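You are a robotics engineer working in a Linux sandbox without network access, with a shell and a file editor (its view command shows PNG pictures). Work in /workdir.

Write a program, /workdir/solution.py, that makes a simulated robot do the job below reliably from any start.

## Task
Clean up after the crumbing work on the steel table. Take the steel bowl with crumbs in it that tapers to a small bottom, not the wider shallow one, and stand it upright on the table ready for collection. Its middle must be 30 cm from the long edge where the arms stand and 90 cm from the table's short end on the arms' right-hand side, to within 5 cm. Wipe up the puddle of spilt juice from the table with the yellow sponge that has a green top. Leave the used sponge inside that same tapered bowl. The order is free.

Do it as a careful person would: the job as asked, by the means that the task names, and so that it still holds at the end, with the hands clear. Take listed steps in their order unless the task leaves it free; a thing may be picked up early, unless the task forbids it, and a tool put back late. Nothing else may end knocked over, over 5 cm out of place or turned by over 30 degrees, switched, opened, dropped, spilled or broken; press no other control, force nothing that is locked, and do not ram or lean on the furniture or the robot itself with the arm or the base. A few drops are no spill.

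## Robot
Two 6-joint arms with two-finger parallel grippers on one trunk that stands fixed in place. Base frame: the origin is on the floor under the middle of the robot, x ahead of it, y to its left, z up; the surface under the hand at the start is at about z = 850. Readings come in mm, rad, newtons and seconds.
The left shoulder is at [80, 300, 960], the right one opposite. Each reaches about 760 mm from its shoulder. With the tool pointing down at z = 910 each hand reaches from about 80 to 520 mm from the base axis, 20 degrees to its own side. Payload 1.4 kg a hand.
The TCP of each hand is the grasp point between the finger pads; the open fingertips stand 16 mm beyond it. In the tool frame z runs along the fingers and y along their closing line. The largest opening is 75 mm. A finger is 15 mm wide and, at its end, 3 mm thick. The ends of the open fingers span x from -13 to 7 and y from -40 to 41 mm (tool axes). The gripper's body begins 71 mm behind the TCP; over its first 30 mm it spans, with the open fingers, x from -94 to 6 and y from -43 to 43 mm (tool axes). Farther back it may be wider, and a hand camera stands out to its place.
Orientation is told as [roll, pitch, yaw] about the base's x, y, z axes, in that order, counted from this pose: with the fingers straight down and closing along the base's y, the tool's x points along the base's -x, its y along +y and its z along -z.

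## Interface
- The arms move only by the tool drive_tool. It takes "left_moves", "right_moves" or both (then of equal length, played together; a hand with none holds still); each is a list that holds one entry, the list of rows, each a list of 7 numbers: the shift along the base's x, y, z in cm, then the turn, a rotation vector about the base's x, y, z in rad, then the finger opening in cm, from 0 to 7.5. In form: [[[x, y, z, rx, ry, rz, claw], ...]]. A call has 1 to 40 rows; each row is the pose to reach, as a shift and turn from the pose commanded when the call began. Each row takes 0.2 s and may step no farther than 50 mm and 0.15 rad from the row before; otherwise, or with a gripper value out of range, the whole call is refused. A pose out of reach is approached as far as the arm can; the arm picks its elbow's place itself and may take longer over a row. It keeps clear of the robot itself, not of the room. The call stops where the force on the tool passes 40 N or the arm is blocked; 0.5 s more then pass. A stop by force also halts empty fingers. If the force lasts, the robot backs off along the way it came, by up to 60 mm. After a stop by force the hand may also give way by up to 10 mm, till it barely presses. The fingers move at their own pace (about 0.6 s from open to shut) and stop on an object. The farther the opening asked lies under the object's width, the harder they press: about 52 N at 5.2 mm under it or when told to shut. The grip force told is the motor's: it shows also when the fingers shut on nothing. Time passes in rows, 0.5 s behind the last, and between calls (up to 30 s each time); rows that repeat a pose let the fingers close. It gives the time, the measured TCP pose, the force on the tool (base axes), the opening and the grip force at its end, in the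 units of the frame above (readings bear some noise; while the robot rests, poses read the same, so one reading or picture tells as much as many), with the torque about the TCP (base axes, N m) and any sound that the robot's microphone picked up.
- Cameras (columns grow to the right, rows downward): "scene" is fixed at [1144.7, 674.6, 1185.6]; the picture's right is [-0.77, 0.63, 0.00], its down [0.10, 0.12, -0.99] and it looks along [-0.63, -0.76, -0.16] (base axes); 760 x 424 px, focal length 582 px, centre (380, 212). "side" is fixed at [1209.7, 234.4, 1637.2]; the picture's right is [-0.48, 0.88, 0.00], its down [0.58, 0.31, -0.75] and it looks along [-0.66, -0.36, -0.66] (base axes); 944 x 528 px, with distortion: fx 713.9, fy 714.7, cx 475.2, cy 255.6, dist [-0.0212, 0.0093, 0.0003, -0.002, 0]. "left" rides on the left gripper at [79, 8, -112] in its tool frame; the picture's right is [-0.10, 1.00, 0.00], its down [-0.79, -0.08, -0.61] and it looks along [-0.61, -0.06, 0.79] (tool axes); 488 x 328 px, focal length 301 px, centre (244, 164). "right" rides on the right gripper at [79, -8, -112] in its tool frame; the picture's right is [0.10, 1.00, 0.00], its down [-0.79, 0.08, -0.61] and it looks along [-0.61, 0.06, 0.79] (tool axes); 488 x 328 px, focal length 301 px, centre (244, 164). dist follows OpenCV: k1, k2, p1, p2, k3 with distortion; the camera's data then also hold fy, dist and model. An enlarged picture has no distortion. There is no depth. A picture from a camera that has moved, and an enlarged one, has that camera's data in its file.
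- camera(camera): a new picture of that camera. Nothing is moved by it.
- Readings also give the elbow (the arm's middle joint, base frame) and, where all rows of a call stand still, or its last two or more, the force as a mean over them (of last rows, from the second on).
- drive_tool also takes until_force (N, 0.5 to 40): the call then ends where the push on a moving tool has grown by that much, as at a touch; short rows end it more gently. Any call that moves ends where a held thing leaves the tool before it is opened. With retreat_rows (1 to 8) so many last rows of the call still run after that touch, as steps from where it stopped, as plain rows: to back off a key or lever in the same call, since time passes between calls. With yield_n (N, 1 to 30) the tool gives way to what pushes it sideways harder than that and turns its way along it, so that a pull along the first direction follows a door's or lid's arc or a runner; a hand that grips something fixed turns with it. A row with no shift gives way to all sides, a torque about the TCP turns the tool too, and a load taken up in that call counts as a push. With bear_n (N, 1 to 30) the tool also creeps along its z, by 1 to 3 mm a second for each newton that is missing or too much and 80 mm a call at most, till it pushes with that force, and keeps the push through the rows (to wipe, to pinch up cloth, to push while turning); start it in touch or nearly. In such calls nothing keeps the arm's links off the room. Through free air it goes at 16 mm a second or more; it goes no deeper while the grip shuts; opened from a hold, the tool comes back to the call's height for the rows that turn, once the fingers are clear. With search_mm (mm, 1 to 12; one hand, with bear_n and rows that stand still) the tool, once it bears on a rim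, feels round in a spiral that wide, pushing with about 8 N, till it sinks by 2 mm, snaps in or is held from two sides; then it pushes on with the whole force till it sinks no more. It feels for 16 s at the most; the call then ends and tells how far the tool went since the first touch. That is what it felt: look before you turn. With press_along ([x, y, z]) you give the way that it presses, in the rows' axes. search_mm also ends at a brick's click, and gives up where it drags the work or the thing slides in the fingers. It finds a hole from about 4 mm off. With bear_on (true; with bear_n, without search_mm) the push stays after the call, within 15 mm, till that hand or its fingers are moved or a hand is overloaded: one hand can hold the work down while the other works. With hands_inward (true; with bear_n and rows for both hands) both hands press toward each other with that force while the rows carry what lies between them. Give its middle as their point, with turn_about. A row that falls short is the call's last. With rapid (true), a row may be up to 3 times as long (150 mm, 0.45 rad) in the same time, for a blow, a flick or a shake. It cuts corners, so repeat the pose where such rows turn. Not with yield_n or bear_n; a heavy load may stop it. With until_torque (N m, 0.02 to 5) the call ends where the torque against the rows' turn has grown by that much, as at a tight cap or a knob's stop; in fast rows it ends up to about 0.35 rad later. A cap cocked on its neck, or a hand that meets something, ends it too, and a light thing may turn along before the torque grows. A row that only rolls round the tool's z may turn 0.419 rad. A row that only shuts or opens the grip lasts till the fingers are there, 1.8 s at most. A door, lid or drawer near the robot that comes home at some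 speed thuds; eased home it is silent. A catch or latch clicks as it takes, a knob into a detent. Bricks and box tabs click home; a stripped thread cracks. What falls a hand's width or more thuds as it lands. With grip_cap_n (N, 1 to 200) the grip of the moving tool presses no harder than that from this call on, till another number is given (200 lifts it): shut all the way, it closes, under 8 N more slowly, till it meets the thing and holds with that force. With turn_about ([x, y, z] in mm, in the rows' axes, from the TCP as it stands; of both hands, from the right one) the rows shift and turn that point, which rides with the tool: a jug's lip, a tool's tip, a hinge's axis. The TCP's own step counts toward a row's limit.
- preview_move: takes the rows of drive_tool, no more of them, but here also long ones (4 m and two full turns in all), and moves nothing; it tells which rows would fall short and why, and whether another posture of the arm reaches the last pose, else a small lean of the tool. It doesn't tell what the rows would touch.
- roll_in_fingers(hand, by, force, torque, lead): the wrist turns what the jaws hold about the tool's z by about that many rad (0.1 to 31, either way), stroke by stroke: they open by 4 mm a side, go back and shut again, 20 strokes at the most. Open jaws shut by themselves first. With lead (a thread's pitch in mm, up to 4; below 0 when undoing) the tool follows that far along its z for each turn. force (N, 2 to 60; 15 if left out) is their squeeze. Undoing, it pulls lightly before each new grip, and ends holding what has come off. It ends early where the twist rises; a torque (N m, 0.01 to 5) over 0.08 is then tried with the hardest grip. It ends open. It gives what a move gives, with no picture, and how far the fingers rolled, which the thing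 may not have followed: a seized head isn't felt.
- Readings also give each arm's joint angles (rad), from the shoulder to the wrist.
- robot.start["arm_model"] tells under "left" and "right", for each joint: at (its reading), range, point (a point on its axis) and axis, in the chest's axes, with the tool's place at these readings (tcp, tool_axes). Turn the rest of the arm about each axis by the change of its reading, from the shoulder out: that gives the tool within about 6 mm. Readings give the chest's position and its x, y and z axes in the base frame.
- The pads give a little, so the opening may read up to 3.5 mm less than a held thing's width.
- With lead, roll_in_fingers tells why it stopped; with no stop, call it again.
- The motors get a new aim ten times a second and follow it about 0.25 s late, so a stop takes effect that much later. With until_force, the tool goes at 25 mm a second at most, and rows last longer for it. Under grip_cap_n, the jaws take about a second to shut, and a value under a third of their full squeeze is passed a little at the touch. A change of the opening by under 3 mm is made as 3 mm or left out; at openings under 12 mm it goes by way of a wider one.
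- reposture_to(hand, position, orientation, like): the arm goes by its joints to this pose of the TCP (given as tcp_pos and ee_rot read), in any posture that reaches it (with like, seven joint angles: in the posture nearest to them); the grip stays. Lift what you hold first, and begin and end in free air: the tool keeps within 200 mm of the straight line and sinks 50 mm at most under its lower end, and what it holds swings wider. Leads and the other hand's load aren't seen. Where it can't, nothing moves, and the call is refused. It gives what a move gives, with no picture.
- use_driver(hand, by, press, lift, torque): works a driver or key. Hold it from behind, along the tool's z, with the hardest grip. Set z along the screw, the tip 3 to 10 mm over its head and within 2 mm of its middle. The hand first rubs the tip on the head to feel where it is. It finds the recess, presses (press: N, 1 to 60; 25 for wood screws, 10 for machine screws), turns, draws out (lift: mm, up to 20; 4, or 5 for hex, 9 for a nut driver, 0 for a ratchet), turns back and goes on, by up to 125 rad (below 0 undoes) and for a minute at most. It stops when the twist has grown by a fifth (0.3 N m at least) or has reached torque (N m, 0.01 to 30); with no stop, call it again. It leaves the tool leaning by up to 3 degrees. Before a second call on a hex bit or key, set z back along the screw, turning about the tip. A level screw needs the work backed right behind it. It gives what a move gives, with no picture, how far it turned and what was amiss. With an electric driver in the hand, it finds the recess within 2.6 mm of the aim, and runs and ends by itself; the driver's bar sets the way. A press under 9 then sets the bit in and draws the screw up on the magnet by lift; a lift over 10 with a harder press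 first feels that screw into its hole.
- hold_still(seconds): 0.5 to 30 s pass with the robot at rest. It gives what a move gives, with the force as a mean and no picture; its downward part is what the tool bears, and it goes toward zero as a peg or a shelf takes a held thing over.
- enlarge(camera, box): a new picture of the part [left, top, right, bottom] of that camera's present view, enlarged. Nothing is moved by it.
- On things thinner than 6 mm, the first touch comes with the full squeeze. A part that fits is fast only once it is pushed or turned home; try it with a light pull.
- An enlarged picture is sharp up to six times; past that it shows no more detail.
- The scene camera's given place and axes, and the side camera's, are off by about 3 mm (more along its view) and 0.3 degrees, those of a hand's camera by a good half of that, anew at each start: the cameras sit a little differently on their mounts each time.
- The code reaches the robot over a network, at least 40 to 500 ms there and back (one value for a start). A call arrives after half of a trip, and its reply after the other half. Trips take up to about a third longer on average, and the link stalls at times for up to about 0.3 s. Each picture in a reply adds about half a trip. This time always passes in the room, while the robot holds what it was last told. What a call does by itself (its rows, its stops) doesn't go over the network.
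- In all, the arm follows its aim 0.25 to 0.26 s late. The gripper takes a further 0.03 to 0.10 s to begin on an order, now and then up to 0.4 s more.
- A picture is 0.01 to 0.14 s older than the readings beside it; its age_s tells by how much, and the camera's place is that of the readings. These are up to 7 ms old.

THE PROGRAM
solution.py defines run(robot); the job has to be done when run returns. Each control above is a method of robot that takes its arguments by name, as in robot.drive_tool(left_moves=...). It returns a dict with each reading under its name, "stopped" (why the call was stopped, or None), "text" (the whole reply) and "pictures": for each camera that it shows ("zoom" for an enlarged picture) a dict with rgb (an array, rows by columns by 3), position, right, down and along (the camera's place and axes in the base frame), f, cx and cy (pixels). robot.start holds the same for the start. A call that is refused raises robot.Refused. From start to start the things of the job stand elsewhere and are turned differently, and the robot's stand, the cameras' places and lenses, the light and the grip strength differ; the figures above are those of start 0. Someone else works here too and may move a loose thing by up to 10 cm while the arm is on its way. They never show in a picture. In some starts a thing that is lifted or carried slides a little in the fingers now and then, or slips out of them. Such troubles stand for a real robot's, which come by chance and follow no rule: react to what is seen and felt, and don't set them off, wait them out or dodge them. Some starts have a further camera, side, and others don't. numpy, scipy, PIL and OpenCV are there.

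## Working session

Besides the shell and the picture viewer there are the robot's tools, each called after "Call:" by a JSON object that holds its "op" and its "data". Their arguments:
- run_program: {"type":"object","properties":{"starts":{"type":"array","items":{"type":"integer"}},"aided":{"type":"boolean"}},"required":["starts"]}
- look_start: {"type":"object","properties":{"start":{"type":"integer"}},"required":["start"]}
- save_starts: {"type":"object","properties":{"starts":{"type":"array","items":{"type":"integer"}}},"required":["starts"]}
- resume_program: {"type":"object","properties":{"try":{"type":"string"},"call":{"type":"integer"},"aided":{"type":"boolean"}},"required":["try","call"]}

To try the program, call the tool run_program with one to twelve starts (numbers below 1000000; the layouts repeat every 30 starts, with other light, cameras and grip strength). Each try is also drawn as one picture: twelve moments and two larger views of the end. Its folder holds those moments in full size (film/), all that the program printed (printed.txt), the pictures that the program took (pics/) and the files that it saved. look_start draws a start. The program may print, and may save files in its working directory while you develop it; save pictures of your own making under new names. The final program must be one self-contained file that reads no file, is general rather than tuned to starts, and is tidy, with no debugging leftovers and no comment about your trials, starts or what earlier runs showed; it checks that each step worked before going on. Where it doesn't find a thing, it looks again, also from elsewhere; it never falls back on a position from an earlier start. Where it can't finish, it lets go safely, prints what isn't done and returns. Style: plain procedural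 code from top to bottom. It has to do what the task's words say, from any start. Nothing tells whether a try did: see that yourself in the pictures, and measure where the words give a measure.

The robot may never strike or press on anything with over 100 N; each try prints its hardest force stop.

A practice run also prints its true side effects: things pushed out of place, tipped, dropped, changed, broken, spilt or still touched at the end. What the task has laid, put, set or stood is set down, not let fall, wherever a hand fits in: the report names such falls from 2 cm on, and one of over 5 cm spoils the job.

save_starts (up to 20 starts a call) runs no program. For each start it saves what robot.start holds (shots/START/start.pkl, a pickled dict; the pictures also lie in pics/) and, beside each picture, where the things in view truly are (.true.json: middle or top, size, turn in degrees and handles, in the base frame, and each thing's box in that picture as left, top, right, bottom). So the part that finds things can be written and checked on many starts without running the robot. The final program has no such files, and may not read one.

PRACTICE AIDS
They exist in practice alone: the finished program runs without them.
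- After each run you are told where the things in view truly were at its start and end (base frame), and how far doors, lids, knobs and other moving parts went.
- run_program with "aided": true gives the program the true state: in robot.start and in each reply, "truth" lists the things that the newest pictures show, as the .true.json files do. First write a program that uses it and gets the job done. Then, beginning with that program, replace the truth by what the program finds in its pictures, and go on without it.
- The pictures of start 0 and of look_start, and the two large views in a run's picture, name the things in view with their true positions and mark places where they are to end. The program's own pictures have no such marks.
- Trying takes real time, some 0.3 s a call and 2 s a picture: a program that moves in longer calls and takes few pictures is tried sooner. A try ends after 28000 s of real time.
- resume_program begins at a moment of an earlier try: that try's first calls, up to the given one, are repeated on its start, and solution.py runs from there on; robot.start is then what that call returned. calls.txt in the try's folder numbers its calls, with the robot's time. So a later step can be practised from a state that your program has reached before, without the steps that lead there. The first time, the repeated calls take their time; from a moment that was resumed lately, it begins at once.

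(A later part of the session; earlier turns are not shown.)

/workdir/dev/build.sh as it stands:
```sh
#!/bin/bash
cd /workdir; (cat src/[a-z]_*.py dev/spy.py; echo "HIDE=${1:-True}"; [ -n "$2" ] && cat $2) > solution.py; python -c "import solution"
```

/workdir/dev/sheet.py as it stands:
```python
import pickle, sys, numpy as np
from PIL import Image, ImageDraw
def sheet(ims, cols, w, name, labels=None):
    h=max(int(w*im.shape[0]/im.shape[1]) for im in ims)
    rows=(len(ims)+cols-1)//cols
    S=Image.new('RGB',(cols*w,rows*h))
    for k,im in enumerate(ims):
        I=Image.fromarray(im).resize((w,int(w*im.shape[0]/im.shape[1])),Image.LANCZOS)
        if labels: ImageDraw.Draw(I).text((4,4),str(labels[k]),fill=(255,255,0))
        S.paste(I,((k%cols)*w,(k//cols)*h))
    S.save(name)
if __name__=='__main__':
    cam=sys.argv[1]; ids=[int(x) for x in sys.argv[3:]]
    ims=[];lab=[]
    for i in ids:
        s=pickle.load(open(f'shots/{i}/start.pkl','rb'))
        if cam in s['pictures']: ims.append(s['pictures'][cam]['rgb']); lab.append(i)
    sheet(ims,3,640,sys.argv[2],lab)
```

```bash
cd /workdir && cat src/f_work.py; cat dev/data.py; cat dev/pics.py
```

```text
# Carrying the bowl

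BOWL_LEANS = np.radians([48, 54, 60])
BOWL_GRIP_RADIUS, BOWL_GRIP_HEIGHT = 87.0, 51.0
BOWL_CLAW, BOWL_LIFT = 50.0, 18.0


def as_read(position, axes, error):
    """The pose to command so that a hand with that error truly takes the given one."""
    return position - error[:3], turn(-error[3:]) @ axes


def bowl_grip(hand, middle, lean):
    """The pose with one finger inside the bowl's near wall and one outside it."""
    yaw = bearing(hand, middle)
    axes = tool_axes(yaw, lean, np.pi / 2 if hand == "right" else -np.pi / 2)
    return middle - BOWL_GRIP_RADIUS * heading(yaw) + BOWL_GRIP_HEIGHT * UP + 10 * axes[:, 0], axes


def holds_bowl_at(hand, middle, lean, margin):
    position, axes = bowl_grip(hand, middle, lean)
    return all(reaches(hand, position + shift, axes) for shift in (0, 30 * UP + margin * heading(bearing(hand, middle))))


def bowl_lean(hand, middle):
    """The least lean at which the hand reaches the bowl, or None."""
    return next((lean for lean in BOWL_LEANS if holds_bowl_at(hand, middle, lean, 0)), None)


def backed_off(position, axes, rise):
    """The pose drawn back along the fingers till it lies that much higher."""
    return position + rise * axes[:, 2] / axes[2, 2], axes


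def face_bowl(robot, hand):
    """Bring the open hand up to the bowl and look at it afresh. Gives the hand camera's fit of it, or None."""
    use(robot, hand)
    arms[hand]["claw"] = BOWL_CLAW
    for _ in range(4):
        expected = known["bowl"]
        lean = bowl_lean(hand, expected)
        if lean is None:
            break
        travel(robot, hand, *backed_off(*bowl_grip(hand, expected, lean), 57), height=965)
        watched = watch_bowl(robot)
        if watched is not None and apart(watched, expected) > 25:
            known["bowl"] = watched
            continue
        view = look(robot, hand)
        bowl = fit_rim(view, expected if watched is None else watched, 38)
        if bowl["match"] > 0.3:
            known["bowl"] = bowl["middle"] if watched is None else (bowl["middle"] + watched) / 2
            known["stowed"] = sponge_in_bowl(view, bowl)
            return dict(bowl, lean=lean, watched=watched)
        if not locate_bowl(robot):
            break
    return None


def bear_along(robot, hand, poses):
    """Carry a load through the poses, learning on the way how far it makes the joints sag."""
    arm = arms[hand]
    sag = 0.0
    for position, axes in poses:
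        for _ in range(4):
            if not move(robot, hand, (position, axes), pace=22, sag=sag) or arm["width"] < 2:
                return False
            short = joints_of(hand, position, axes) - joints_of(hand, arm["position"], arm["axes"])
            sag = np.clip(sag + short * [0, 0.9, 0.9, 0.9, 0.9, 0.9], -0.1, 0.1)
            if arm["position"][2] > position[2] - 6:
                break
    return True


def carry_bowl(robot, hand, bowl, target):
    """Take the bowl that the hand faces by its wall, carry it just over the table and set it down at the target."""
    arm = arms[hand]
    start = bowl["middle"]
    position, axes = as_read(*bowl_grip(hand, start, bowl["lean"]), bowl["error"])
    if move(robot, hand, backed_off(position, axes, 33), (position, axes), pace=12):
        set_claw(robot, hand, 0.0)
    if arm["claw"] == 0 and 2 < arm["width"] < 22:
        way = []
        for middle in np.linspace(start, start + target - known["bowl"], int(apart(target, start) / 130) + 2):
            swing = turn([0, 0, bearing(hand, middle) - bearing(hand, start)])
            way.append((middle + swing @ (position - start), swing @ axes))
        if bear_along(robot, hand, [(position + BOWL_LIFT * UP, axes) for position, axes in way]):
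            move(robot, hand, way[-1], pace=4)
        known["bowl"] = np.append(arm["position"][:2], TABLE_Z) + BOWL_GRIP_RADIUS * heading(bearing(hand, arm["position"]))
    set_claw(robot, hand, BOWL_CLAW)
    move(robot, hand, backed_off(arm["position"], arm["axes"], 57), pace=15)


def bring_bowl(robot, hand, target, within):
    """Get the bowl to the target, changing hands if need be. Gives the last fit of it there, or None."""
    for _ in range(8):
        way = np.linspace(known["bowl"], target, 41)
        stops = {each: [way[0], *(stop for stop in way if holds_bowl_at(each, stop, BOWL_LEANS[0], 20))][-1]
                 for each in arms if bowl_lean(each, known["bowl"]) is not None}
        if not stops:
            break
        if apart(known["bowl"], target) > within or hand not in stops:
            hand = min(stops, key=lambda each: apart(stops[each], target) - 5 * (each == hand))
        bowl = face_bowl(robot, hand)
        if bowl and apart(known["bowl"], target) < within:
            return bowl
        if bowl and apart(known["bowl"], stops[hand]) > 10:
            carry_bowl(robot, hand, bowl, stops[hand])
    return None


# Handling the sponge

WIPE_LEAN = np.radians(35)
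SPONGE_SQUEEZE, WIPE_PRESS, WIPE_PASSES = 12.0, 10.0, 3


def sponge_grip(sponge, middle, yaw, lean):
    """The pose with the fingers on the long sides of the sponge, were it to lie there with that heading."""
    return middle + (15 + 0.3 * sponge["height"]) * UP - 8 * heading(yaw), tool_axes(yaw, lean)


def holds_sponge_at(hand, sponge, middle, yaw, lean, margin):
    position, axes = sponge_grip(sponge, middle, yaw, lean)
    out = margin * heading(bearing(hand, middle))
    return all(reaches(hand, position + shift, axes) for shift in (out + 40 * UP, -out, 75 * UP - 40 * heading(yaw)))


def sponge_yaw(hand, sponge, lean, margin):
    """A heading along the sponge at which the hand reaches it with that lean and stays off the bowl, or None."""
    middle = sponge["middle"]
    for yaw in sorted(sponge["yaw"] + np.array([0, np.pi]), key=lambda yaw: -np.cos(yaw - bearing(hand, middle))):
        clear = apart(middle, known["bowl"]) < 60 or apart(middle - 130 * heading(yaw), known["bowl"]) > 125
        if clear and holds_sponge_at(hand, sponge, middle, yaw, lean, margin):
            return yaw
    return None


def let_go(robot, hand):
    set_claw(robot, hand, OPEN, grip_cap_n=200)
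    move(robot, hand, raised(hand, arms[hand]["position"], arms[hand]["axes"], TABLE_Z + 105), pace=15)


def take_sponge(robot, hand, yaw, lean):
    """Steer the fingers round the sponge by the hand camera and grip it; False if that failed."""
    use(robot, hand)
    arm, sponge = arms[hand], known["sponge"]
    arm["claw"] = OPEN
    position, axes = sponge_grip(sponge, sponge["middle"], yaw, lean)
    rise = 75
    travel(robot, hand, position + (rise + 0.7 * (sponge["height"] - SPONGE_SIZE[2])) * UP - 40 * heading(yaw), axes)
    for _ in range(9):
        sponge = find_sponge(look(robot, hand), sponge["middle"][:2] - 130, sponge["middle"][:2] + 130)
        if not sponge:
            return False
        yaw += (sponge["yaw"] - yaw + np.pi / 2) % np.pi - np.pi / 2
        known["sponge"] = sponge = dict(sponge, yaw=yaw)
        if not holds_sponge_at(hand, sponge, sponge["middle"], yaw, lean, -5):
            return False
        position, axes = as_read(*sponge_grip(sponge, sponge["middle"], yaw, lean), sponge["error"])
        along, across, _ = (position - arm["position"]) @ turn([0, 0, yaw])
        if rise == 32 and abs(across) < 2 and abs(along) < 8:
            break
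        rise = 32 if rise < 75 and np.hypot(along, across) < 12 else 45
        move(robot, hand, (position + (rise + 0.7 * (sponge["height"] - SPONGE_SIZE[2])) * UP, axes), pace=12)
    else:
        return False
    if move(robot, hand, (position, axes), pace=6):
        set_claw(robot, hand, 0.0, grip_cap_n=SPONGE_SQUEEZE)
        if 0.4 * sponge["width"] < arm["width"] < sponge["width"] + 4:
            sponge["grip"] = (arm["position"] - sponge["middle"], arm["axes"], yaw)
            return True
    let_go(robot, hand)
    return False


def sponge_pose(middle, yaw):
    """The pose that puts the held sponge on the table with that middle and heading."""
    offset, axes, taken_at = known["sponge"]["grip"]
    swing = turn([0, 0, yaw - taken_at])
    return middle + swing @ offset, swing @ axes


def move_sponge(robot, hand, *poses, pace):
    """Move the hand that holds the sponge, and keep track of the sponge; False if it is no longer held."""
    held = move(robot, hand, *poses, pace=pace) and arms[hand]["width"] > 0.3 * known["sponge"]["width"]
    known["sponge"]["middle"] = np.append(arms[hand]["position"][:2], TABLE_Z)
    return held


def set_sponge_at(robot, hand, middle, yaw):
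    """Lift the held sponge, over the rim if the bowl is near its way, and lower it at that place."""
    arm = arms[hand]
    near_bowl = apart(np.linspace(known["sponge"]["middle"], middle, 20), known["bowl"]).min() < RIM_RADIUS + 70
    position, axes = sponge_pose(middle, yaw)
    height = position[2] + (RIM_HEIGHT + 24 if near_bowl else 18)
    above = [raised(hand, arm["position"], arm["axes"], height), raised(hand, position, axes, height)]
    known["sponge"]["yaw"] = yaw
    return move_sponge(robot, hand, *above, pace=25) and move_sponge(robot, hand, (position, axes), pace=8)


def hand_over(robot, hand):
    """Have either hand lay the sponge so that this one can take it for wiping."""
    sponge = known["sponge"]
    shifts = [np.array([x, y, 0]) for x in range(-240, 241, 30) for y in range(-240, 241, 30)]
    spots = [spot for spot in sponge["middle"] + sorted(shifts, key=np.linalg.norm)
             if spot[0] > known["edge"] + 65 and apart(spot, known["bowl"]) > 220 and np.all(apart(spot, known["juice"]) > 65)]
    for lean in np.radians([35, 20, 5, 50, -10]):
        for helper in arms:
            yaw = sponge_yaw(helper, sponge, lean, 15)
            for spot in spots if yaw is not None else []:
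                for turned in bearing(hand, spot) + np.radians([0, 20, -20, 180, 200, 160, 220, 140]):
                    if (holds_sponge_at(helper, sponge, spot, turned, lean, 20)
                            and sponge_yaw(hand, dict(sponge, middle=spot, yaw=turned), WIPE_LEAN, 40) is not None):
                        if take_sponge(robot, helper, yaw, lean):
                            set_sponge_at(robot, helper, spot, turned)
                            let_go(robot, helper)
                        return


def wipe(robot, hand):
    """Rub the held sponge over the juice in overlapping lanes; False if that was cut short."""
    yaw = bearing(hand, known["juice"].mean(0))
    frame = turn([0, 0, yaw])
    low, high = (known["juice"] @ frame).min(0), (known["juice"] @ frame).max(0)
    width = known["sponge"]["width"]
    inset = np.minimum([5, width / 2 - 22, 0], (high - low) / 2 - [20, 8, 0])
    low, high = low + inset, high - inset
    lanes = np.linspace(low[1], high[1], int((high[1] - low[1]) / (0.45 * width)) + 2)
    ends = [low[0], high[0]]
    stops = [frame @ [along, lane, TABLE_Z] for k, lane in enumerate(lanes) for along in ends[::-1 if k % 2 else 1]]
    if not set_sponge_at(robot, hand, stops[0], yaw):
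        return False
    for _ in range(WIPE_PASSES):
        if not move_sponge(robot, hand, *[sponge_pose(stop - WIPE_PRESS * UP, yaw) for stop in stops], pace=14):
            return False
        stops.reverse()
    return True


# The job

def room_at(hand, spots):
    """By how much a bowl at these spots would be farther off than it has to be for wiping and for taking the sponge."""
    keep_off = [(known["shallow"][None], 225)] if "shallow" in known else []
    if apart(known["sponge"]["middle"], known["bowl"]) > 60:
        keep_off.append((known["sponge"]["middle"][None], 200))
    if len(known["puddle"]):
        points = known["puddle"][::9]
        behind = -heading(bearing(hand, points.mean(0)))
        keep_off += [(points + distance * behind, 165) for distance in (0, 60, 120, 180)]
    room = [apart(spots[:, None], points).min(1) - distance for points, distance in keep_off]
    return np.min([np.full(len(spots), 45), *room], 0)


def choose_spot(hand):
    """Where the bowl is to wait: near where it stands, out of the way, and where the hand can put the sponge in it."""
    spots = np.array([(x, y, TABLE_Z) for x in np.arange(known["edge"] + 120, 750, 10) for y in range(-550, 551, 10)])
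    spots = np.vstack([known["bowl"], spots])
    merit = room_at(hand, spots) - 0.08 * apart(spots, known["bowl"])
    merit[0] += 40
    for spot in spots[np.argsort(-merit)]:
        margin = 10 if apart(spot, known["bowl"]) == 0 else 30
        if (holds_bowl_at(hand, spot, BOWL_LEANS[0], 20)
                and holds_sponge_at(hand, known["sponge"], spot + 45 * UP, bearing(hand, spot), WIPE_LEAN, margin)):
            return spot
    return known["bowl"]


def stow_sponge(robot, hand, bowl):
    """Lay the held sponge on the bottom of the bowl, following the bowl if it has been moved since its fit."""
    watched = watch_bowl(robot)
    middle = bowl["middle"]
    if watched is not None and bowl["watched"] is not None and apart(watched, bowl["watched"]) > 10:
        middle, known["bowl"] = middle + watched - bowl["watched"], watched
    yaw = bearing(hand, middle)
    if holds_sponge_at(hand, known["sponge"], middle + 45 * UP, yaw, WIPE_LEAN, -5):
        set_sponge_at(robot, hand, middle, yaw)


def wipe_and_stow(robot, hand):
    """One go at the work with the sponge: make room, take it, wipe, lay it in the bowl and look at the outcome."""
    bowl = bring_bowl(robot, hand, choose_spot(hand), 25)
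    if not bowl:
        return
    yaw = sponge_yaw(hand, known["sponge"], WIPE_LEAN, 15)
    if yaw is None:
        hand_over(robot, hand)
        yaw = sponge_yaw(hand, known["sponge"], WIPE_LEAN, 15)
    if yaw is None or not take_sponge(robot, hand, yaw, WIPE_LEAN):
        return
    wiped = len(known["juice"]) > 0 and wipe(robot, hand)
    if wiped or len(known["juice"]) == 0:
        stow_sponge(robot, hand, bowl)
    let_go(robot, hand)
    if wiped:
        inspect_table(robot, hand)
    face_bowl(robot, hand)


def clean_up(robot):
    for hand in arms:
        park(robot, hand)
    measure_table(robot)
    park(robot, "right")
    if "edge" not in known or not locate_bowl(robot):
        return
    locate_shallow_bowl()
    locate_puddle(robot)
    hand = nearer_hand(known["puddle"].mean(0) if len(known["puddle"]) else known["bowl"])
    for _ in range(9):
        if len(known["juice"]) or not known["stowed"]:
            if not known["stowed"] and not locate_sponge(robot):
                break
            wipe_and_stow(robot, hand)
        elif "goal" not in known or (bring_bowl(robot, hand, known["goal"], 20) and known["stowed"]):
            return
    if "goal" in known:
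        bring_bowl(robot, hand, known["goal"], 20)


def run(robot):
    wake(robot)
    fixed_views.clear()
    fixed_views.update({name: make_view(picture) for name, picture in robot.start["pictures"].items() if name not in arms})
    known.clear()
    known.update(puddle=np.zeros((0, 3)), juice=np.zeros((0, 3)), stowed=False)
    try:
        clean_up(robot)
    except robot.Refused as refusal:
        print("The robot refused a call:", refusal)
    for hand in arms:
        if arms[hand]["claw"] == 0:
            let_go(robot, hand)
        park(robot, hand)
    placed = "bowl" in known and "goal" in known
    if placed:
        watched = watch_bowl(robot)
        placed = apart(known["bowl"] if watched is None else (known["bowl"] + watched) / 2, known["goal"]) < 35
    undone = [what for what, done in (("wiping up the puddle", len(known["puddle"]) > 0 and len(known["juice"]) == 0),
                                      ("leaving the sponge in the bowl", known["stowed"]),
                                      ("standing the bowl in its place", placed)) if not done]
    print("Not done: " + ", ".join(undone) if undone else "The job is done.")
import pickle,glob,re,sys,numpy as np
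sys.path.insert(0,'/workdir/dev')
from sheet import sheet
def logs(pats=('006','007')):
    for pat in pats:
        for d in sorted(glob.glob(f'/workdir/runs/{pat}_start*'),key=lambda d:int(d.split('start')[-1])):
            try: L=pickle.load(open(d+'/log.pkl','rb'))
            except FileNotFoundError: continue
            yield int(d.split('start')[-1]),L
def truth(s): return {t['name'].split()[0]:t for t in s['truth']}
def pic(s): return list(s['pictures'].values())[0]
def get(L,tag): return [s for t,s in L if t==tag]
def table(L):
    b=truth(L[0][1])['large']['centre']; return b[0]-311,b[1]-170
def bright(im,g=1.4): return np.clip(im*g,0,255).astype(np.uint8)
import types,time,cv2
def load(*parts):
    m=types.ModuleType('sol'); exec(compile(''.join(open(p).read() for p in sorted(glob.glob('/workdir/src/[a-z]_*.py')) if not parts or p.split('/')[-1][0] in parts),'sol','exec'),m.__dict__); return m
def view_of(m,s,cam=None):
    for h in ('left','right'): m.arms.setdefault(h,{})
    m.note(s); cam=cam or list(s['pictures'])[0]
    hand=cam if cam in('left','right') else None
    if cam=='zoom' and s['call'][1]['camera'] in ('left','right'): hand=s['call'][1]['camera']
    return m.make_view(s['pictures'][cam],hand)
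def dots(im,px,c=(255,0,0),k=1):
    for u,v in np.reshape(px,(-1,2)):
        if 0<=u*k<im.shape[1] and 0<=v*k<im.shape[0]: cv2.circle(im,(int((u+.5)*k),int((v+.5)*k)),1,c,-1)
np.set_printoptions(precision=1,suppress=True,linewidth=200)
import sys,glob,os; sys.path.insert(0,'/workdir/dev')
from sheet import sheet
from PIL import Image; import numpy as np
d=sys.argv[1]; cols=int(sys.argv[2]); w=int(sys.argv[3]); pats=sys.argv[4:] or ['']
f=sorted(x for x in glob.glob(d+'/pics/*.png') if any(p in os.path.basename(x) for p in pats) and not os.path.basename(x).startswith('000'))
g=float(os.environ.get('G',1.4))
sheet([np.clip(np.array(Image.open(x).convert('RGB'))*g,0,255).astype(np.uint8) for x in f],cols,w,'/workdir/view/a.png',[os.path.basename(x) for x in f])
```

```bash
cd /workdir && dev/build.sh True && tail -3 solution.py
```

```text
        savelog(); open('trace.txt','w').write(out.getvalue())
        print(out.getvalue().split('\n')[-2],f'cpu {_tm.process_time()-t0:.0f}s stops',out.getvalue().count('   !'))
HIDE=True
```

Call:
{"op": "run_program", "data": {"starts": [0,1,2,3], "aided": true}}

```text
start 0: the program ran to its end; ended at 154 s after 79 calls; force stops 0; side effects: none; picture: runs/009_start0/film.png
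truly, at the start (base frame, mm): tapered steel bowl middle [721.0, -169.0, 880.0], turned -132.0 degrees; sponge middle [431.0, 92.0, 866.0]; wiping rag middle [450.0, -670.0, 855.0], its own corners [[415.0, -742.0, 852.0], [386.0, -724.0, 851.0], [381.0, -699.0, 860.0], [459.0, -747.0, 851.0]], 30% lying open; large shallow steel bowl middle [691.0, -580.0, 875.0], turned -90.0 degrees
truly, at the end (base frame, mm): tapered steel bowl middle [668.0, 163.0, 880.0], turned -104.0 degrees; sponge middle [664.0, 172.0, 868.0]; wiping rag middle [450.0, -670.0, 855.0], its own corners [[415.0, -742.0, 852.0], [386.0, -724.0, 851.0], [381.0, -699.0, 860.0], [459.0, -747.0, 851.0]], 30% lying open
The job is done. cpu 16s stops 0

start 1: the program ran to its end; ended at 220 s after 98 calls; force stops 2, the hardest at 40 N; side effects: none; picture: runs/009_start1/film.png
truly, at the start (base frame, mm): tapered steel bowl middle [684.0, -226.0, 880.0], turned -3.0 degrees; steel table top [930.0, 50.0, 850.0], turned -90.0 degrees; sponge middle [421.0, 57.0, 866.0]; large shallow steel bowl middle [641.0, -630.0, 875.0], turned -90.0 degrees; wiping rag middle [400.0, -720.0, 855.0], its own corners [[365.0, -792.0, 852.0], [336.0, -774.0, 851.0], [331.0, -749.0, 860.0], [409.0, -797.0, 851.0]], 30% lying open
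truly, at the end (base frame, mm): tapered steel bowl middle [625.0, 66.0, 880.0], turned 32.0 degrees; steel table top [930.0, 50.0, 850.0], turned -90.0 degrees; sponge middle [631.0, 63.0, 868.0]; wiping rag middle [400.0, -720.0, 855.0], its own corners [[365.0, -792.0, 852.0], [336.0, -774.0, 851.0], [331.0, -749.0, 860.0], [409.0, -797.0, 851.0]], 30% lying open; large shallow steel bowl middle [641.0, -630.0, 875.0], turned -90.0 degrees
The job is done. cpu 17s stops 54

start 2: the program ran to its end; ended at 231 s after 107 calls; force stops 0; side effects: none; picture: runs/009_start2/film.png
truly, at the start (base frame, mm): tapered steel bowl middle [673.0, -166.0, 880.0], turned 79.0 degrees; steel table top [930.0, 100.0, 850.0], turned -90.0 degrees; sponge middle [425.0, 31.0, 866.0]; wiping rag middle [400.0, -670.0, 855.0], its own corners [[365.0, -742.0, 852.0], [336.0, -724.0, 851.0], [331.0, -699.0, 860.0], [409.0, -747.0, 851.0]], 30% lying open; large shallow steel bowl middle [641.0, -580.0, 875.0], turned -90.0 degrees
truly, at the end (base frame, mm): tapered steel bowl middle [629.0, 150.0, 880.0], turned 45.0 degrees; steel table top [930.0, 100.0, 850.0], turned -90.0 degrees; sponge middle [636.0, 159.0, 869.0]; wiping rag middle [400.0, -670.0, 855.0], its own corners [[365.0, -742.0, 852.0], [336.0, -724.0, 851.0], [331.0, -699.0, 860.0], [409.0, -747.0, 851.0]], 30% lying open; large shallow steel bowl middle [641.0, -580.0, 875.0], turned -90.0 degrees
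The job is done. cpu 18s stops 0

start 3: the program ran to its end; ended at 158 s after 82 calls; force stops 0; side effects: none; picture: runs/009_start3/film.png
truly, at the start (base frame, mm): tapered steel bowl middle [655.0, -176.0, 880.0], turned 102.0 degrees; steel table top [930.0, 100.0, 850.0], turned -90.0 degrees; sponge middle [405.0, 25.0, 866.0]; wiping rag middle [400.0, -670.0, 855.0], its own corners [[365.0, -742.0, 852.0], [336.0, -724.0, 851.0], [331.0, -699.0, 860.0], [409.0, -747.0, 851.0]], 30% lying open; large shallow steel bowl middle [641.0, -580.0, 875.0], turned -90.0 degrees
truly, at the end (base frame, mm): tapered steel bowl middle [626.0, 153.0, 880.0], turned 132.0 degrees; steel table top [930.0, 100.0, 850.0], turned -90.0 degrees; sponge middle [630.0, 160.0, 868.0]; wiping rag middle [400.0, -670.0, 855.0], its own corners [[365.0, -742.0, 852.0], [336.0, -724.0, 851.0], [331.0, -699.0, 860.0], [409.0, -747.0, 851.0]], 30% lying open; large shallow steel bowl middle [641.0, -580.0, 875.0], turned -90.0 degrees
The job is done. cpu 15s stops 0
```

```bash
cd /workdir && for s in 0 1 2 3; do echo "== $s"; cut -c1-260 runs/009_start$s/trace.txt | head -70; done
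```

```text
== 0
11 t13 measure_table None edge=365.96 goal=[669.8 165.8] true [680. 150.]
14 t17 locate_bowl True bowl=[ 722.2 -168.7] stowed=False true [ 721. -169.] tilt 0
14 t17 locate_shallow_bowl None shallow=[ 696.7 -575.6] true [ 691. -580.]
17 t24 locate_puddle None juice=1253pts@[ 552.8 -109.8]
19 t24 locate_sponge True sponge={middle=[427.   85.6] yaw=198.89 rest=0.00 error=[ 0.2 -0.   0. ] match=0.95} true [431.  92. 866.]
19 t24 choose_spot right [ 486. -410.] 
22 t31 face_bowl right {middle=[ 713.4 -158.8] error=[ 6.6  0.5 -4.7] match=0.40 lean=48.00 watched=[ 722.7 -168.6]} bowl=[ 718.  -163.7] stowed=False true [ 721. -169.] tilt 0
28 t43 bear_along right True miss [1.1 1.2 2.3] sag [ 0.  -0.   0.2  1.1 -1.  -0.1] w9.9
36 t52 face_bowl right {middle=[ 483.5 -391.2] error=[-0.3 -2.5 -4.9] match=0.38 lean=48.00 watched=[ 498.3 -408.5]} bowl=[ 490.9 -399.8] stowed=False true [ 487. -420.] tilt 0
44 t70 take_sponge right True sponge={middle=[437.2  77.8] yaw=381.91 rest=0.00 error=[ 8.   2.8 -4.5] match=0.97} true [432.  92. 866.]
46 t76 set_sponge_at right True 
49 t99 wipe right True 
52 t108 set_sponge_at right True 
56 t114 inspect_table right None dry
59 t120 face_bowl right {middle=[ 488.8 -400.5] error=[ 5.6 -2.7 -4. ] match=0.46 lean=48.00 watched=[ 490.1 -423.8]} bowl=[ 489.5 -412.2] stowed=True true [ 487. -420.] tilt 0
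62 t122 face_bowl right {middle=[ 489.6 -398.8] error=[ 6.7 -2.8 -3.8] match=0.45 lean=48.00 watched=[ 489.6 -425.4]} bowl=[ 489.6 -412.1] stowed=True true [ 487. -420.] tilt 0
71 t141 bear_along right True miss [1.7 2.  1.5] sag [ 0.  -0.6 -1.4 -3.4  0.8 -0.3] w10.2
77 t148 face_bowl right {middle=[663.8 164.3] error=[ 8.   2.2 -3.8] match=0.51 lean=48.00 watched=[669.1 161.8]} bowl=[666.5 163.1] stowed=True true [668. 163.] tilt 0
The job is done.
== 1
13 t21 measure_table None edge=326.10 goal=[628.3  79.8] true [630. 100.]
16 t25 locate_bowl True bowl=[ 691.2 -224.8] stowed=False true [ 684. -226.] tilt 0
16 t25 locate_shallow_bowl None shallow=None true [ 641. -630.]
21 t36 locate_puddle None juice=1679pts@[ 543.4 -135. ]
23 t36 locate_sponge True sponge={middle=[403.3  60.8] yaw=-681.85 rest=0.00 error=[0. 0. 0.] match=0.96} true [421.  57. 866.]
23 t36 choose_spot right [ 606.1 -400. ] 
26 t44 face_bowl right {middle=[ 860.9 -248.2] error=[ 2.5  1.9 -2.7] match=0.31 lean=48.00 watched=[ 691.3 -224.9]} bowl=[ 776.1 -236.5] stowed=False true [ 684. -226.] tilt 0
   ! 28 drive_tool set_claw<carry_bowl<bring_bowl stopped in row 1 (right hand): the force on the tool passed its limit at 40 N (the readings are from after the stop); the commanded pose is now the measured one ['stops so far: 1, the hardest at 40 N', 'stopped
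   ! 29 drive_tool move<bear_along<carry_bowl stopped in row 3 (right hand): the force on the tool passed its limit at 40 N (the readings are from after the stop); the commanded pose is now the measured one ['stops so far: 2, the hardest at 40 N', 'stopped in 
29 t55 bear_along right False miss [157.  138.6 -11.1] sag 0.0 w12.4
   ! 30 drive_tool set_claw<carry_bowl<bring_bowl None ['stops so far: 2, the hardest at 40 N']
   ! 31 drive_tool move<carry_bowl<bring_bowl None ['stops so far: 2, the hardest at 40 N']
   ! 32 reposture_to find_aim<travel<face_bowl None ['stops so far: 2, the hardest at 40 N']
   ! 33 drive_tool move<travel<face_bowl None ['stops so far: 2, the hardest at 40 N']
   ! 35 drive_tool move<travel<face_bowl None ['stops so far: 2, the hardest at 40 N']
37 t65 face_bowl right {middle=[ 844.  -202.2] error=[-4.  -0.8  5.2] match=0.48 lean=54.00 watched=[ 846.5 -197.3]} bowl=[ 845.2 -199.7] stowed=False true [ 842. -198.] tilt 0
   ! 38 drive_tool move<carry_bowl<bring_bowl None ['stops so far: 2, the hardest at 40 N']
   ! 39 drive_tool set_claw<carry_bowl<bring_bowl None ['stops so far: 2, the hardest at 40 N']
   ! 40 drive_tool move<bear_along<carry_bowl None ['stops so far: 2, the hardest at 40 N']
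   ! 41 drive_tool move<bear_along<carry_bowl None ['stops so far: 2, the hardest at 40 N']
   ! 42 drive_tool move<bear_along<carry_bowl None ['stops so far: 2, the hardest at 40 N']
   ! 43 drive_tool move<bear_along<carry_bowl None ['stops so far: 2, the hardest at 40 N']
   ! 44 drive_tool move<bear_along<carry_bowl None ['stops so far: 2, the hardest at 40 N']
   ! 45 drive_tool move<bear_along<carry_bowl None ['stops so far: 2, the hardest at 40 N']
   ! 46 drive_tool move<bear_along<carry_bowl None ['stops so far: 2, the hardest at 40 N']
46 t85 bear_along right True miss [0.2 0.4 2.7] sag [ 0.  -1.2 -0.5 -3.4  0.   0.5] w10.3
   ! 47 drive_tool move<carry_bowl<bring_bowl None ['stops so far: 2, the hardest at 40 N']
   ! 48 drive_tool set_claw<carry_bowl<bring_bowl None ['stops so far: 2, the hardest at 40 N']
   ! 49 drive_tool move<carry_bowl<bring_bowl None ['stops so far: 2, the hardest at 40 N']
   ! 50 drive_tool move<travel<face_bowl None ['stops so far: 2, the hardest at 40 N']
52 t94 face_bowl right {middle=[ 610.4 -397.9] error=[-6.  -0.5  2.9] match=0.40 lean=48.00 watched=[ 617.1 -391.9]} bowl=[ 613.8 -394.9] stowed=False true [ 610. -394.] tilt 0
   ! 53 drive_tool move<travel<take_sponge None ['stops so far: 2, the hardest at 40 N']
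   ! 55 drive_tool move<take_sponge<wipe_and_stow None ['stops so far: 2, the hardest at 40 N']
   ! 57 drive_tool move<take_sponge<wipe_and_stow None ['stops so far: 2, the hardest at 40 N']
   ! 59 drive_tool move<take_sponge<wipe_and_stow None ['stops so far: 2, the hardest at 40 N']
   ! 60 drive_tool set_claw<take_sponge<wipe_and_stow None ['stops so far: 2, the hardest at 40 N']
60 t116 take_sponge right True sponge={middle=[418.4  66.5] yaw=-682.80 rest=0.00 error=[-8.8 -1.9  0. ] match=0.98} true [421.  60. 867.]
   ! 61 drive_tool move<move_sponge<set_sponge_at None ['stops so far: 2, the hardest at 40 N']
   ! 62 drive_tool move<move_sponge<set_sponge_at None ['stops so far: 2, the hardest at 40 N']
62 t122 set_sponge_at right True 
   ! 63 drive_tool move<move_sponge<wipe None ['stops so far: 2, the hardest at 40 N']
   ! 64 drive_tool move<move_sponge<wipe None ['stops so far: 2, the hardest at 40 N']
   ! 65 drive_tool move<move_sponge<wipe None ['stops so far: 2, the hardest at 40 N']
   ! 66 drive_tool move<move_sponge<wipe None ['stops so far: 2, the hardest at 40 N']
   ! 67 drive_tool move<move_sponge<wipe None ['stops so far: 2, the hardest at 40 N']
   ! 68 drive_tool move<move_sponge<wipe None ['stops so far: 2, the hardest at 40 N']
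68 t157 wipe right True 
   ! 70 drive_tool move<move_sponge<set_sponge_at None ['stops so far: 2, the hardest at 40 N']
   ! 71 drive_tool move<move_sponge<set_sponge_at None ['stops so far: 2, the hardest at 40 N']
71 t166 set_sponge_at right True 
   ! 72 drive_tool set_claw<let_go<wipe_and_stow None ['stops so far: 2, the hardest at 40 N']
   ! 73 drive_tool move<let_go<wipe_and_stow None ['stops so far: 2, the hardest at 40 N']
   ! 74 drive_tool move<travel<look_over None ['stops so far: 2, the hardest at 40 N']
75 t174 inspect_table right None dry
   ! 76 drive_tool move<travel<face_bowl None ['stops so far: 2, the hardest at 40 N']
78 t180 face_bowl right {middle=[ 612.2 -404.6] error=[-2.4  0.1  3.3] match=0.36 lean=48.00 watched=[ 617.2 -392. ]} bowl=[ 614.7 -398.3] stowed=True true [ 610. -394.] tilt 0
   ! 79 drive_tool move<travel<face_bowl None ['stops so far: 2, the hardest at 40 N']
81 t184 face_bowl right {middle=[ 610.9 -402.9] error=[-4.3 -0.   3. ] match=0.37 lean=48.00 watched=[ 617.5 -391.4]} bowl=[ 614.2 -397.1] stowed=True true [ 610. -394.] tilt 0
   ! 82 drive_tool move<carry_bowl<bring_bowl None ['stops so far: 2, the hardest at 40 N']
   ! 83 drive_tool set_claw<carry_bowl<bring_bowl None ['stops so far: 2, the hardest at 40 N']
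   ! 84 drive_tool move<bear_along<carry_bowl None ['stops so far: 2, the hardest at 40 N']
   ! 85 drive_tool move<bear_along<carry_bowl None ['stops so far: 2, the hardest at 40 N']
   ! 86 drive_tool move<bear_along<carry_bowl None ['stops so far: 2, the hardest at 40 N']
   ! 87 drive_tool move<bear_along<carry_bowl None ['stops so far: 2, the hardest at 40 N']
   ! 88 drive_tool move<bear_along<carry_bowl None ['stops so far: 2, the hardest at 40 N']
   ! 89 drive_tool move<bear_along<carry_bowl None ['stops so far: 2, the hardest at 40 N']
   ! 90 drive_tool move<bear_along<carry_bowl None ['stops so far: 2, the hardest at 40 N']
90 t204 bear_along right True miss [-2.2  0.9 -0.3] sag [ 0.  -0.7 -1.2 -2.9  0.7 -0.2] w10.5
   ! 91 drive_tool move<carry_bowl<bring_bowl None ['stops so far: 2, the hardest at 40 N']
   ! 92 drive_tool set_claw<carry_bowl<bring_bowl None ['stops so far: 2, the hardest at 40 N']
== 2
11 t15 measure_table None edge=331.09 goal=[630.2 152. ] true [630. 150.]
14 t19 locate_bowl True bowl=[ 677.2 -163.4] stowed=False true [ 673. -166.] tilt 0
14 t19 locate_shallow_bowl None shallow=[ 647.4 -572.2] true [ 641. -580.]
17 t28 locate_puddle None juice=1427pts@[526.3 -97.7]
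19 t28 locate_sponge True sponge={middle=[422.7  33.2] yaw=-46.73 rest=0.00 error=[ 0.2 -0.   0.1] match=0.95} true [425.  31. 866.]
19 t28 choose_spot right [ 611.1 -320. ] 
22 t36 face_bowl right {middle=[ 674.8 -166.2] error=[3.9 0.4 0.9] match=0.42 lean=48.00 watched=[ 674.2 -163.8]} bowl=[ 674.5 -165. ] stowed=False true [ 673. -166.] tilt 0
29 t50 bear_along right True miss [2.2 2.9 5.9] sag [ 0.  -0.6 -0.6 -1.7  0.2  0.4] w9.2
35 t57 face_bowl right {middle=[ 621.9 -305.6] error=[-2.7 -0.1 -0.3] match=0.48 lean=48.00 watched=[ 631.4 -308.7]} bowl=[ 626.6 -307.2] stowed=False true [ 626. -314.] tilt 0
44 t82 take_sponge left True sponge={middle=[424.5  30.6] yaw=-46.14 rest=0.00 error=[-0.   0.2 -2.2] match=0.98} true [424.  28. 867.]
46 t89 set_sponge_at left True 
48 t93 hand_over right None 
57 t116 take_sponge right True sponge={middle=[426.2  29.9] yaw=41.88 rest=0.00 error=[-0.6  0.  -1.1] match=0.98} true [428.  30. 867.]
59 t120 set_sponge_at right True 
62 t146 wipe right True 
65 t154 set_sponge_at right True 
69 t162 inspect_table right None dry
72 t167 face_bowl right {middle=[ 624.6 -312.1] error=[-1.5 -0.7 -0. ] match=0.49 lean=48.00 watched=[ 630.8 -309.1]} bowl=[ 627.7 -310.6] stowed=True true [ 626. -314.] tilt 0
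75 t171 face_bowl right {middle=[ 624.2 -312. ] error=[-1.7 -0.8 -0.1] match=0.51 lean=48.00 watched=[ 630.  -308.9]} bowl=[ 627.1 -310.4] stowed=True true [ 626. -314.] tilt 0
85 t191 bear_along right True miss [17.7 -7.  22.4] sag [0.  2.5 1.8 5.7 1.8 0.4] w3.4
93 t202 face_bowl right {middle=[656.5  31.6] error=[-1.2 -0.7 -0.1] match=0.51 lean=48.00 watched=[658.   31.3]} bowl=[657.2  31.4] stowed=True true [656.  31.] tilt 0
99 t215 bear_along right True miss [ 0.1 -2.9  4.2] sag [ 0.  -1.6 -0.5 -3.3  0.2  0.4] w11.1
105 t223 face_bowl right {middle=[628.8 152.5] error=[-2.  -0.7  0. ] match=0.53 lean=48.00 watched=[630.3 149.9]} bowl=[629.6 151.2] stowed=True true [629. 150.] tilt 0
The job is done.
== 3
11 t13 measure_table None edge=326.72 goal=[627.5 151.7] true [630. 150.]
14 t17 locate_bowl True bowl=[ 658.2 -179.3] stowed=False true [ 655. -176.] tilt 0
14 t17 locate_shallow_bowl None shallow=[ 651.1 -571.4] true [ 641. -580.]
17 t24 locate_puddle None juice=1560pts@[533.  -97.6]
19 t24 locate_sponge True sponge={middle=[399.8  13.6] yaw=-122.80 rest=0.00 error=[ 0.1 -0.   0.1] match=0.96} true [405.  25. 866.]
19 t24 choose_spot right [ 606.7 -330. ] 
22 t30 face_bowl right {middle=[ 651.8 -169.9] error=[-0.2  1.8  1.1] match=0.44 lean=48.00 watched=[ 657.7 -179.8]} bowl=[ 654.8 -174.8] stowed=False true [ 655. -176.] tilt 0
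29 t42 bear_along right True miss [-0.1 -0.   0.4] sag [ 0.  -1.  -0.5 -3.1  0.2  0.4] w10.1
35 t48 face_bowl right {middle=[ 606.8 -322. ] error=[ 0.3  1.6 -0.7] match=0.40 lean=48.00 watched=[ 609.6 -331.4]} bowl=[ 608.2 -326.7] stowed=False true [ 606. -327.] tilt 0
43 t68 take_sponge right True sponge={middle=[408.7  28.6] yaw=57.10 rest=0.00 error=[-2.   1.3  1.1] match=0.98} true [406.  26. 867.]
45 t72 set_sponge_at right True 
51 t106 wipe right True 
54 t114 set_sponge_at right True 
58 t120 inspect_table right None dry
61 t125 face_bowl right {middle=[ 603.2 -321. ] error=[-1.9  1.2  0.2] match=0.49 lean=48.00 watched=[ 610.  -331.1]} bowl=[ 606.6 -326. ] stowed=True true [ 606. -327.] tilt 0
64 t128 face_bowl right {middle=[ 603.9 -320.6] error=[-0.6  1.2  0.3] match=0.49 lean=48.00 watched=[ 610.2 -330.8]} bowl=[ 607.1 -325.7] stowed=True true [ 606. -327.] tilt 0
74 t144 bear_along right True miss [1.2 2.5 6.7] sag [ 0.  -1.3 -1.6 -5.   1.1  0.4] w10.8
80 t152 face_bowl right {middle=[625.3 161.2] error=[-1.3  0.9  1.9] match=0.47 lean=48.00 watched=[634.5 152.6]} bowl=[629.9 156.9] stowed=True true [626. 153.] tilt 0
The job is done.
```

View /workdir/runs/009_start1/film.png

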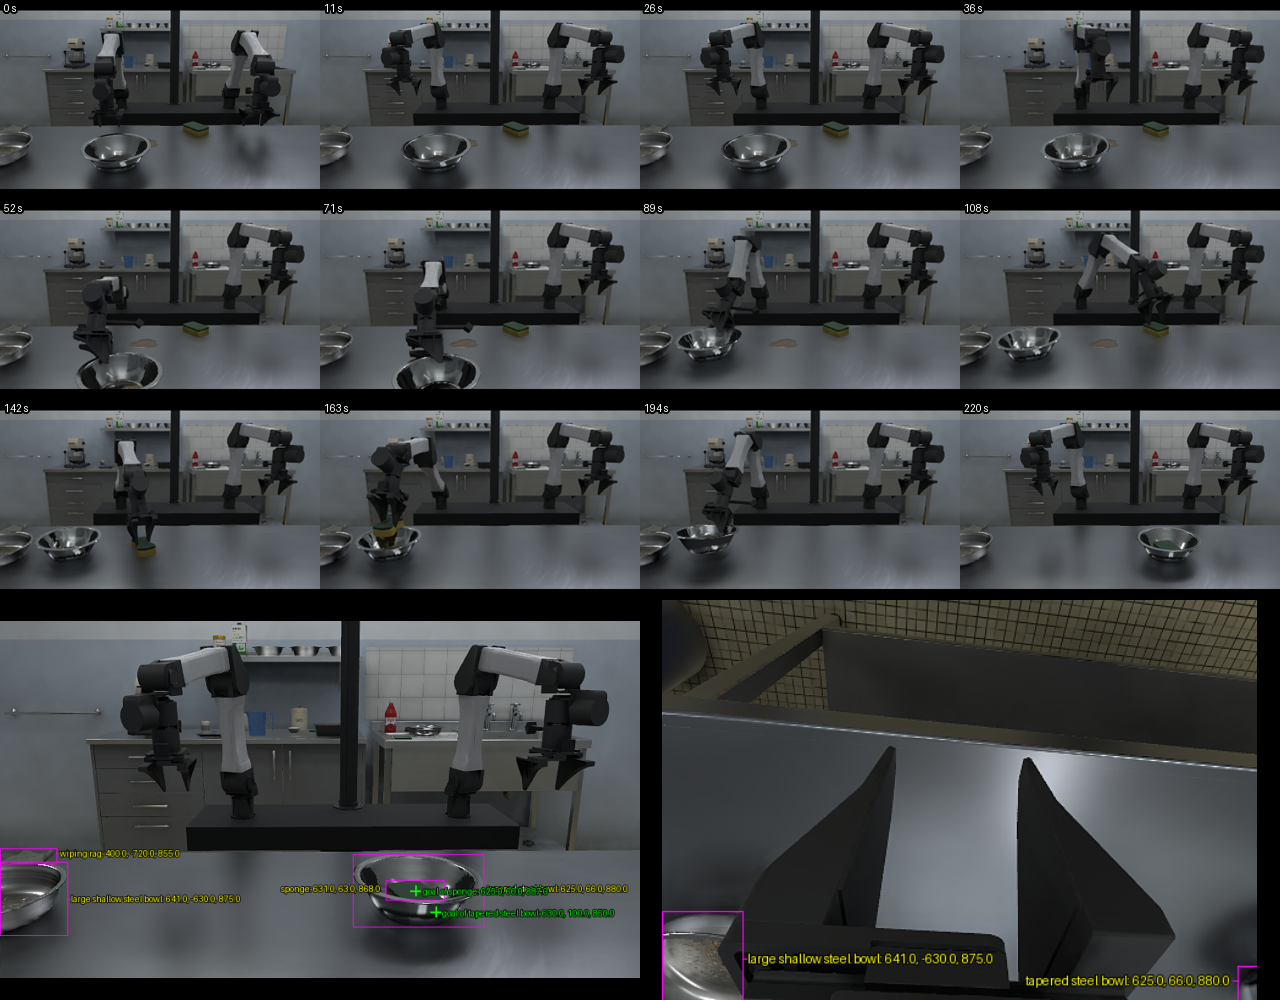

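```bash
cd /workdir && ls runs/009_start1/pics | head -40 | tr '\n' ' '; G=1.5 python dev/pics.py runs/009_start1 4 400 right.png left.png
```

```text
000_left.json 000_left.png 000_right.json 000_right.png 000_scene.json 000_scene.png 000_side.json 000_side.png 009_scene.json 009_scene.png 010_left.json 010_left.png 011_right.json 011_right.png 014_right.json 014_right.png 016_right.json 016_right.png 019_scene.json 019_scene.png 020_zoom.json 020_zoom.png 021_scene.json 021_scene.png 023_right.json 023_right.png 026_right.json 026_right.png 027_scene.json 027_scene.png 028_zoom.json 028_zoom.png 031_zoom.json 031_zoom.png 032_right.json 032_right.png 043_zoom.json 043_zoom.png 045_zoom.json 045_zoom.png 
```

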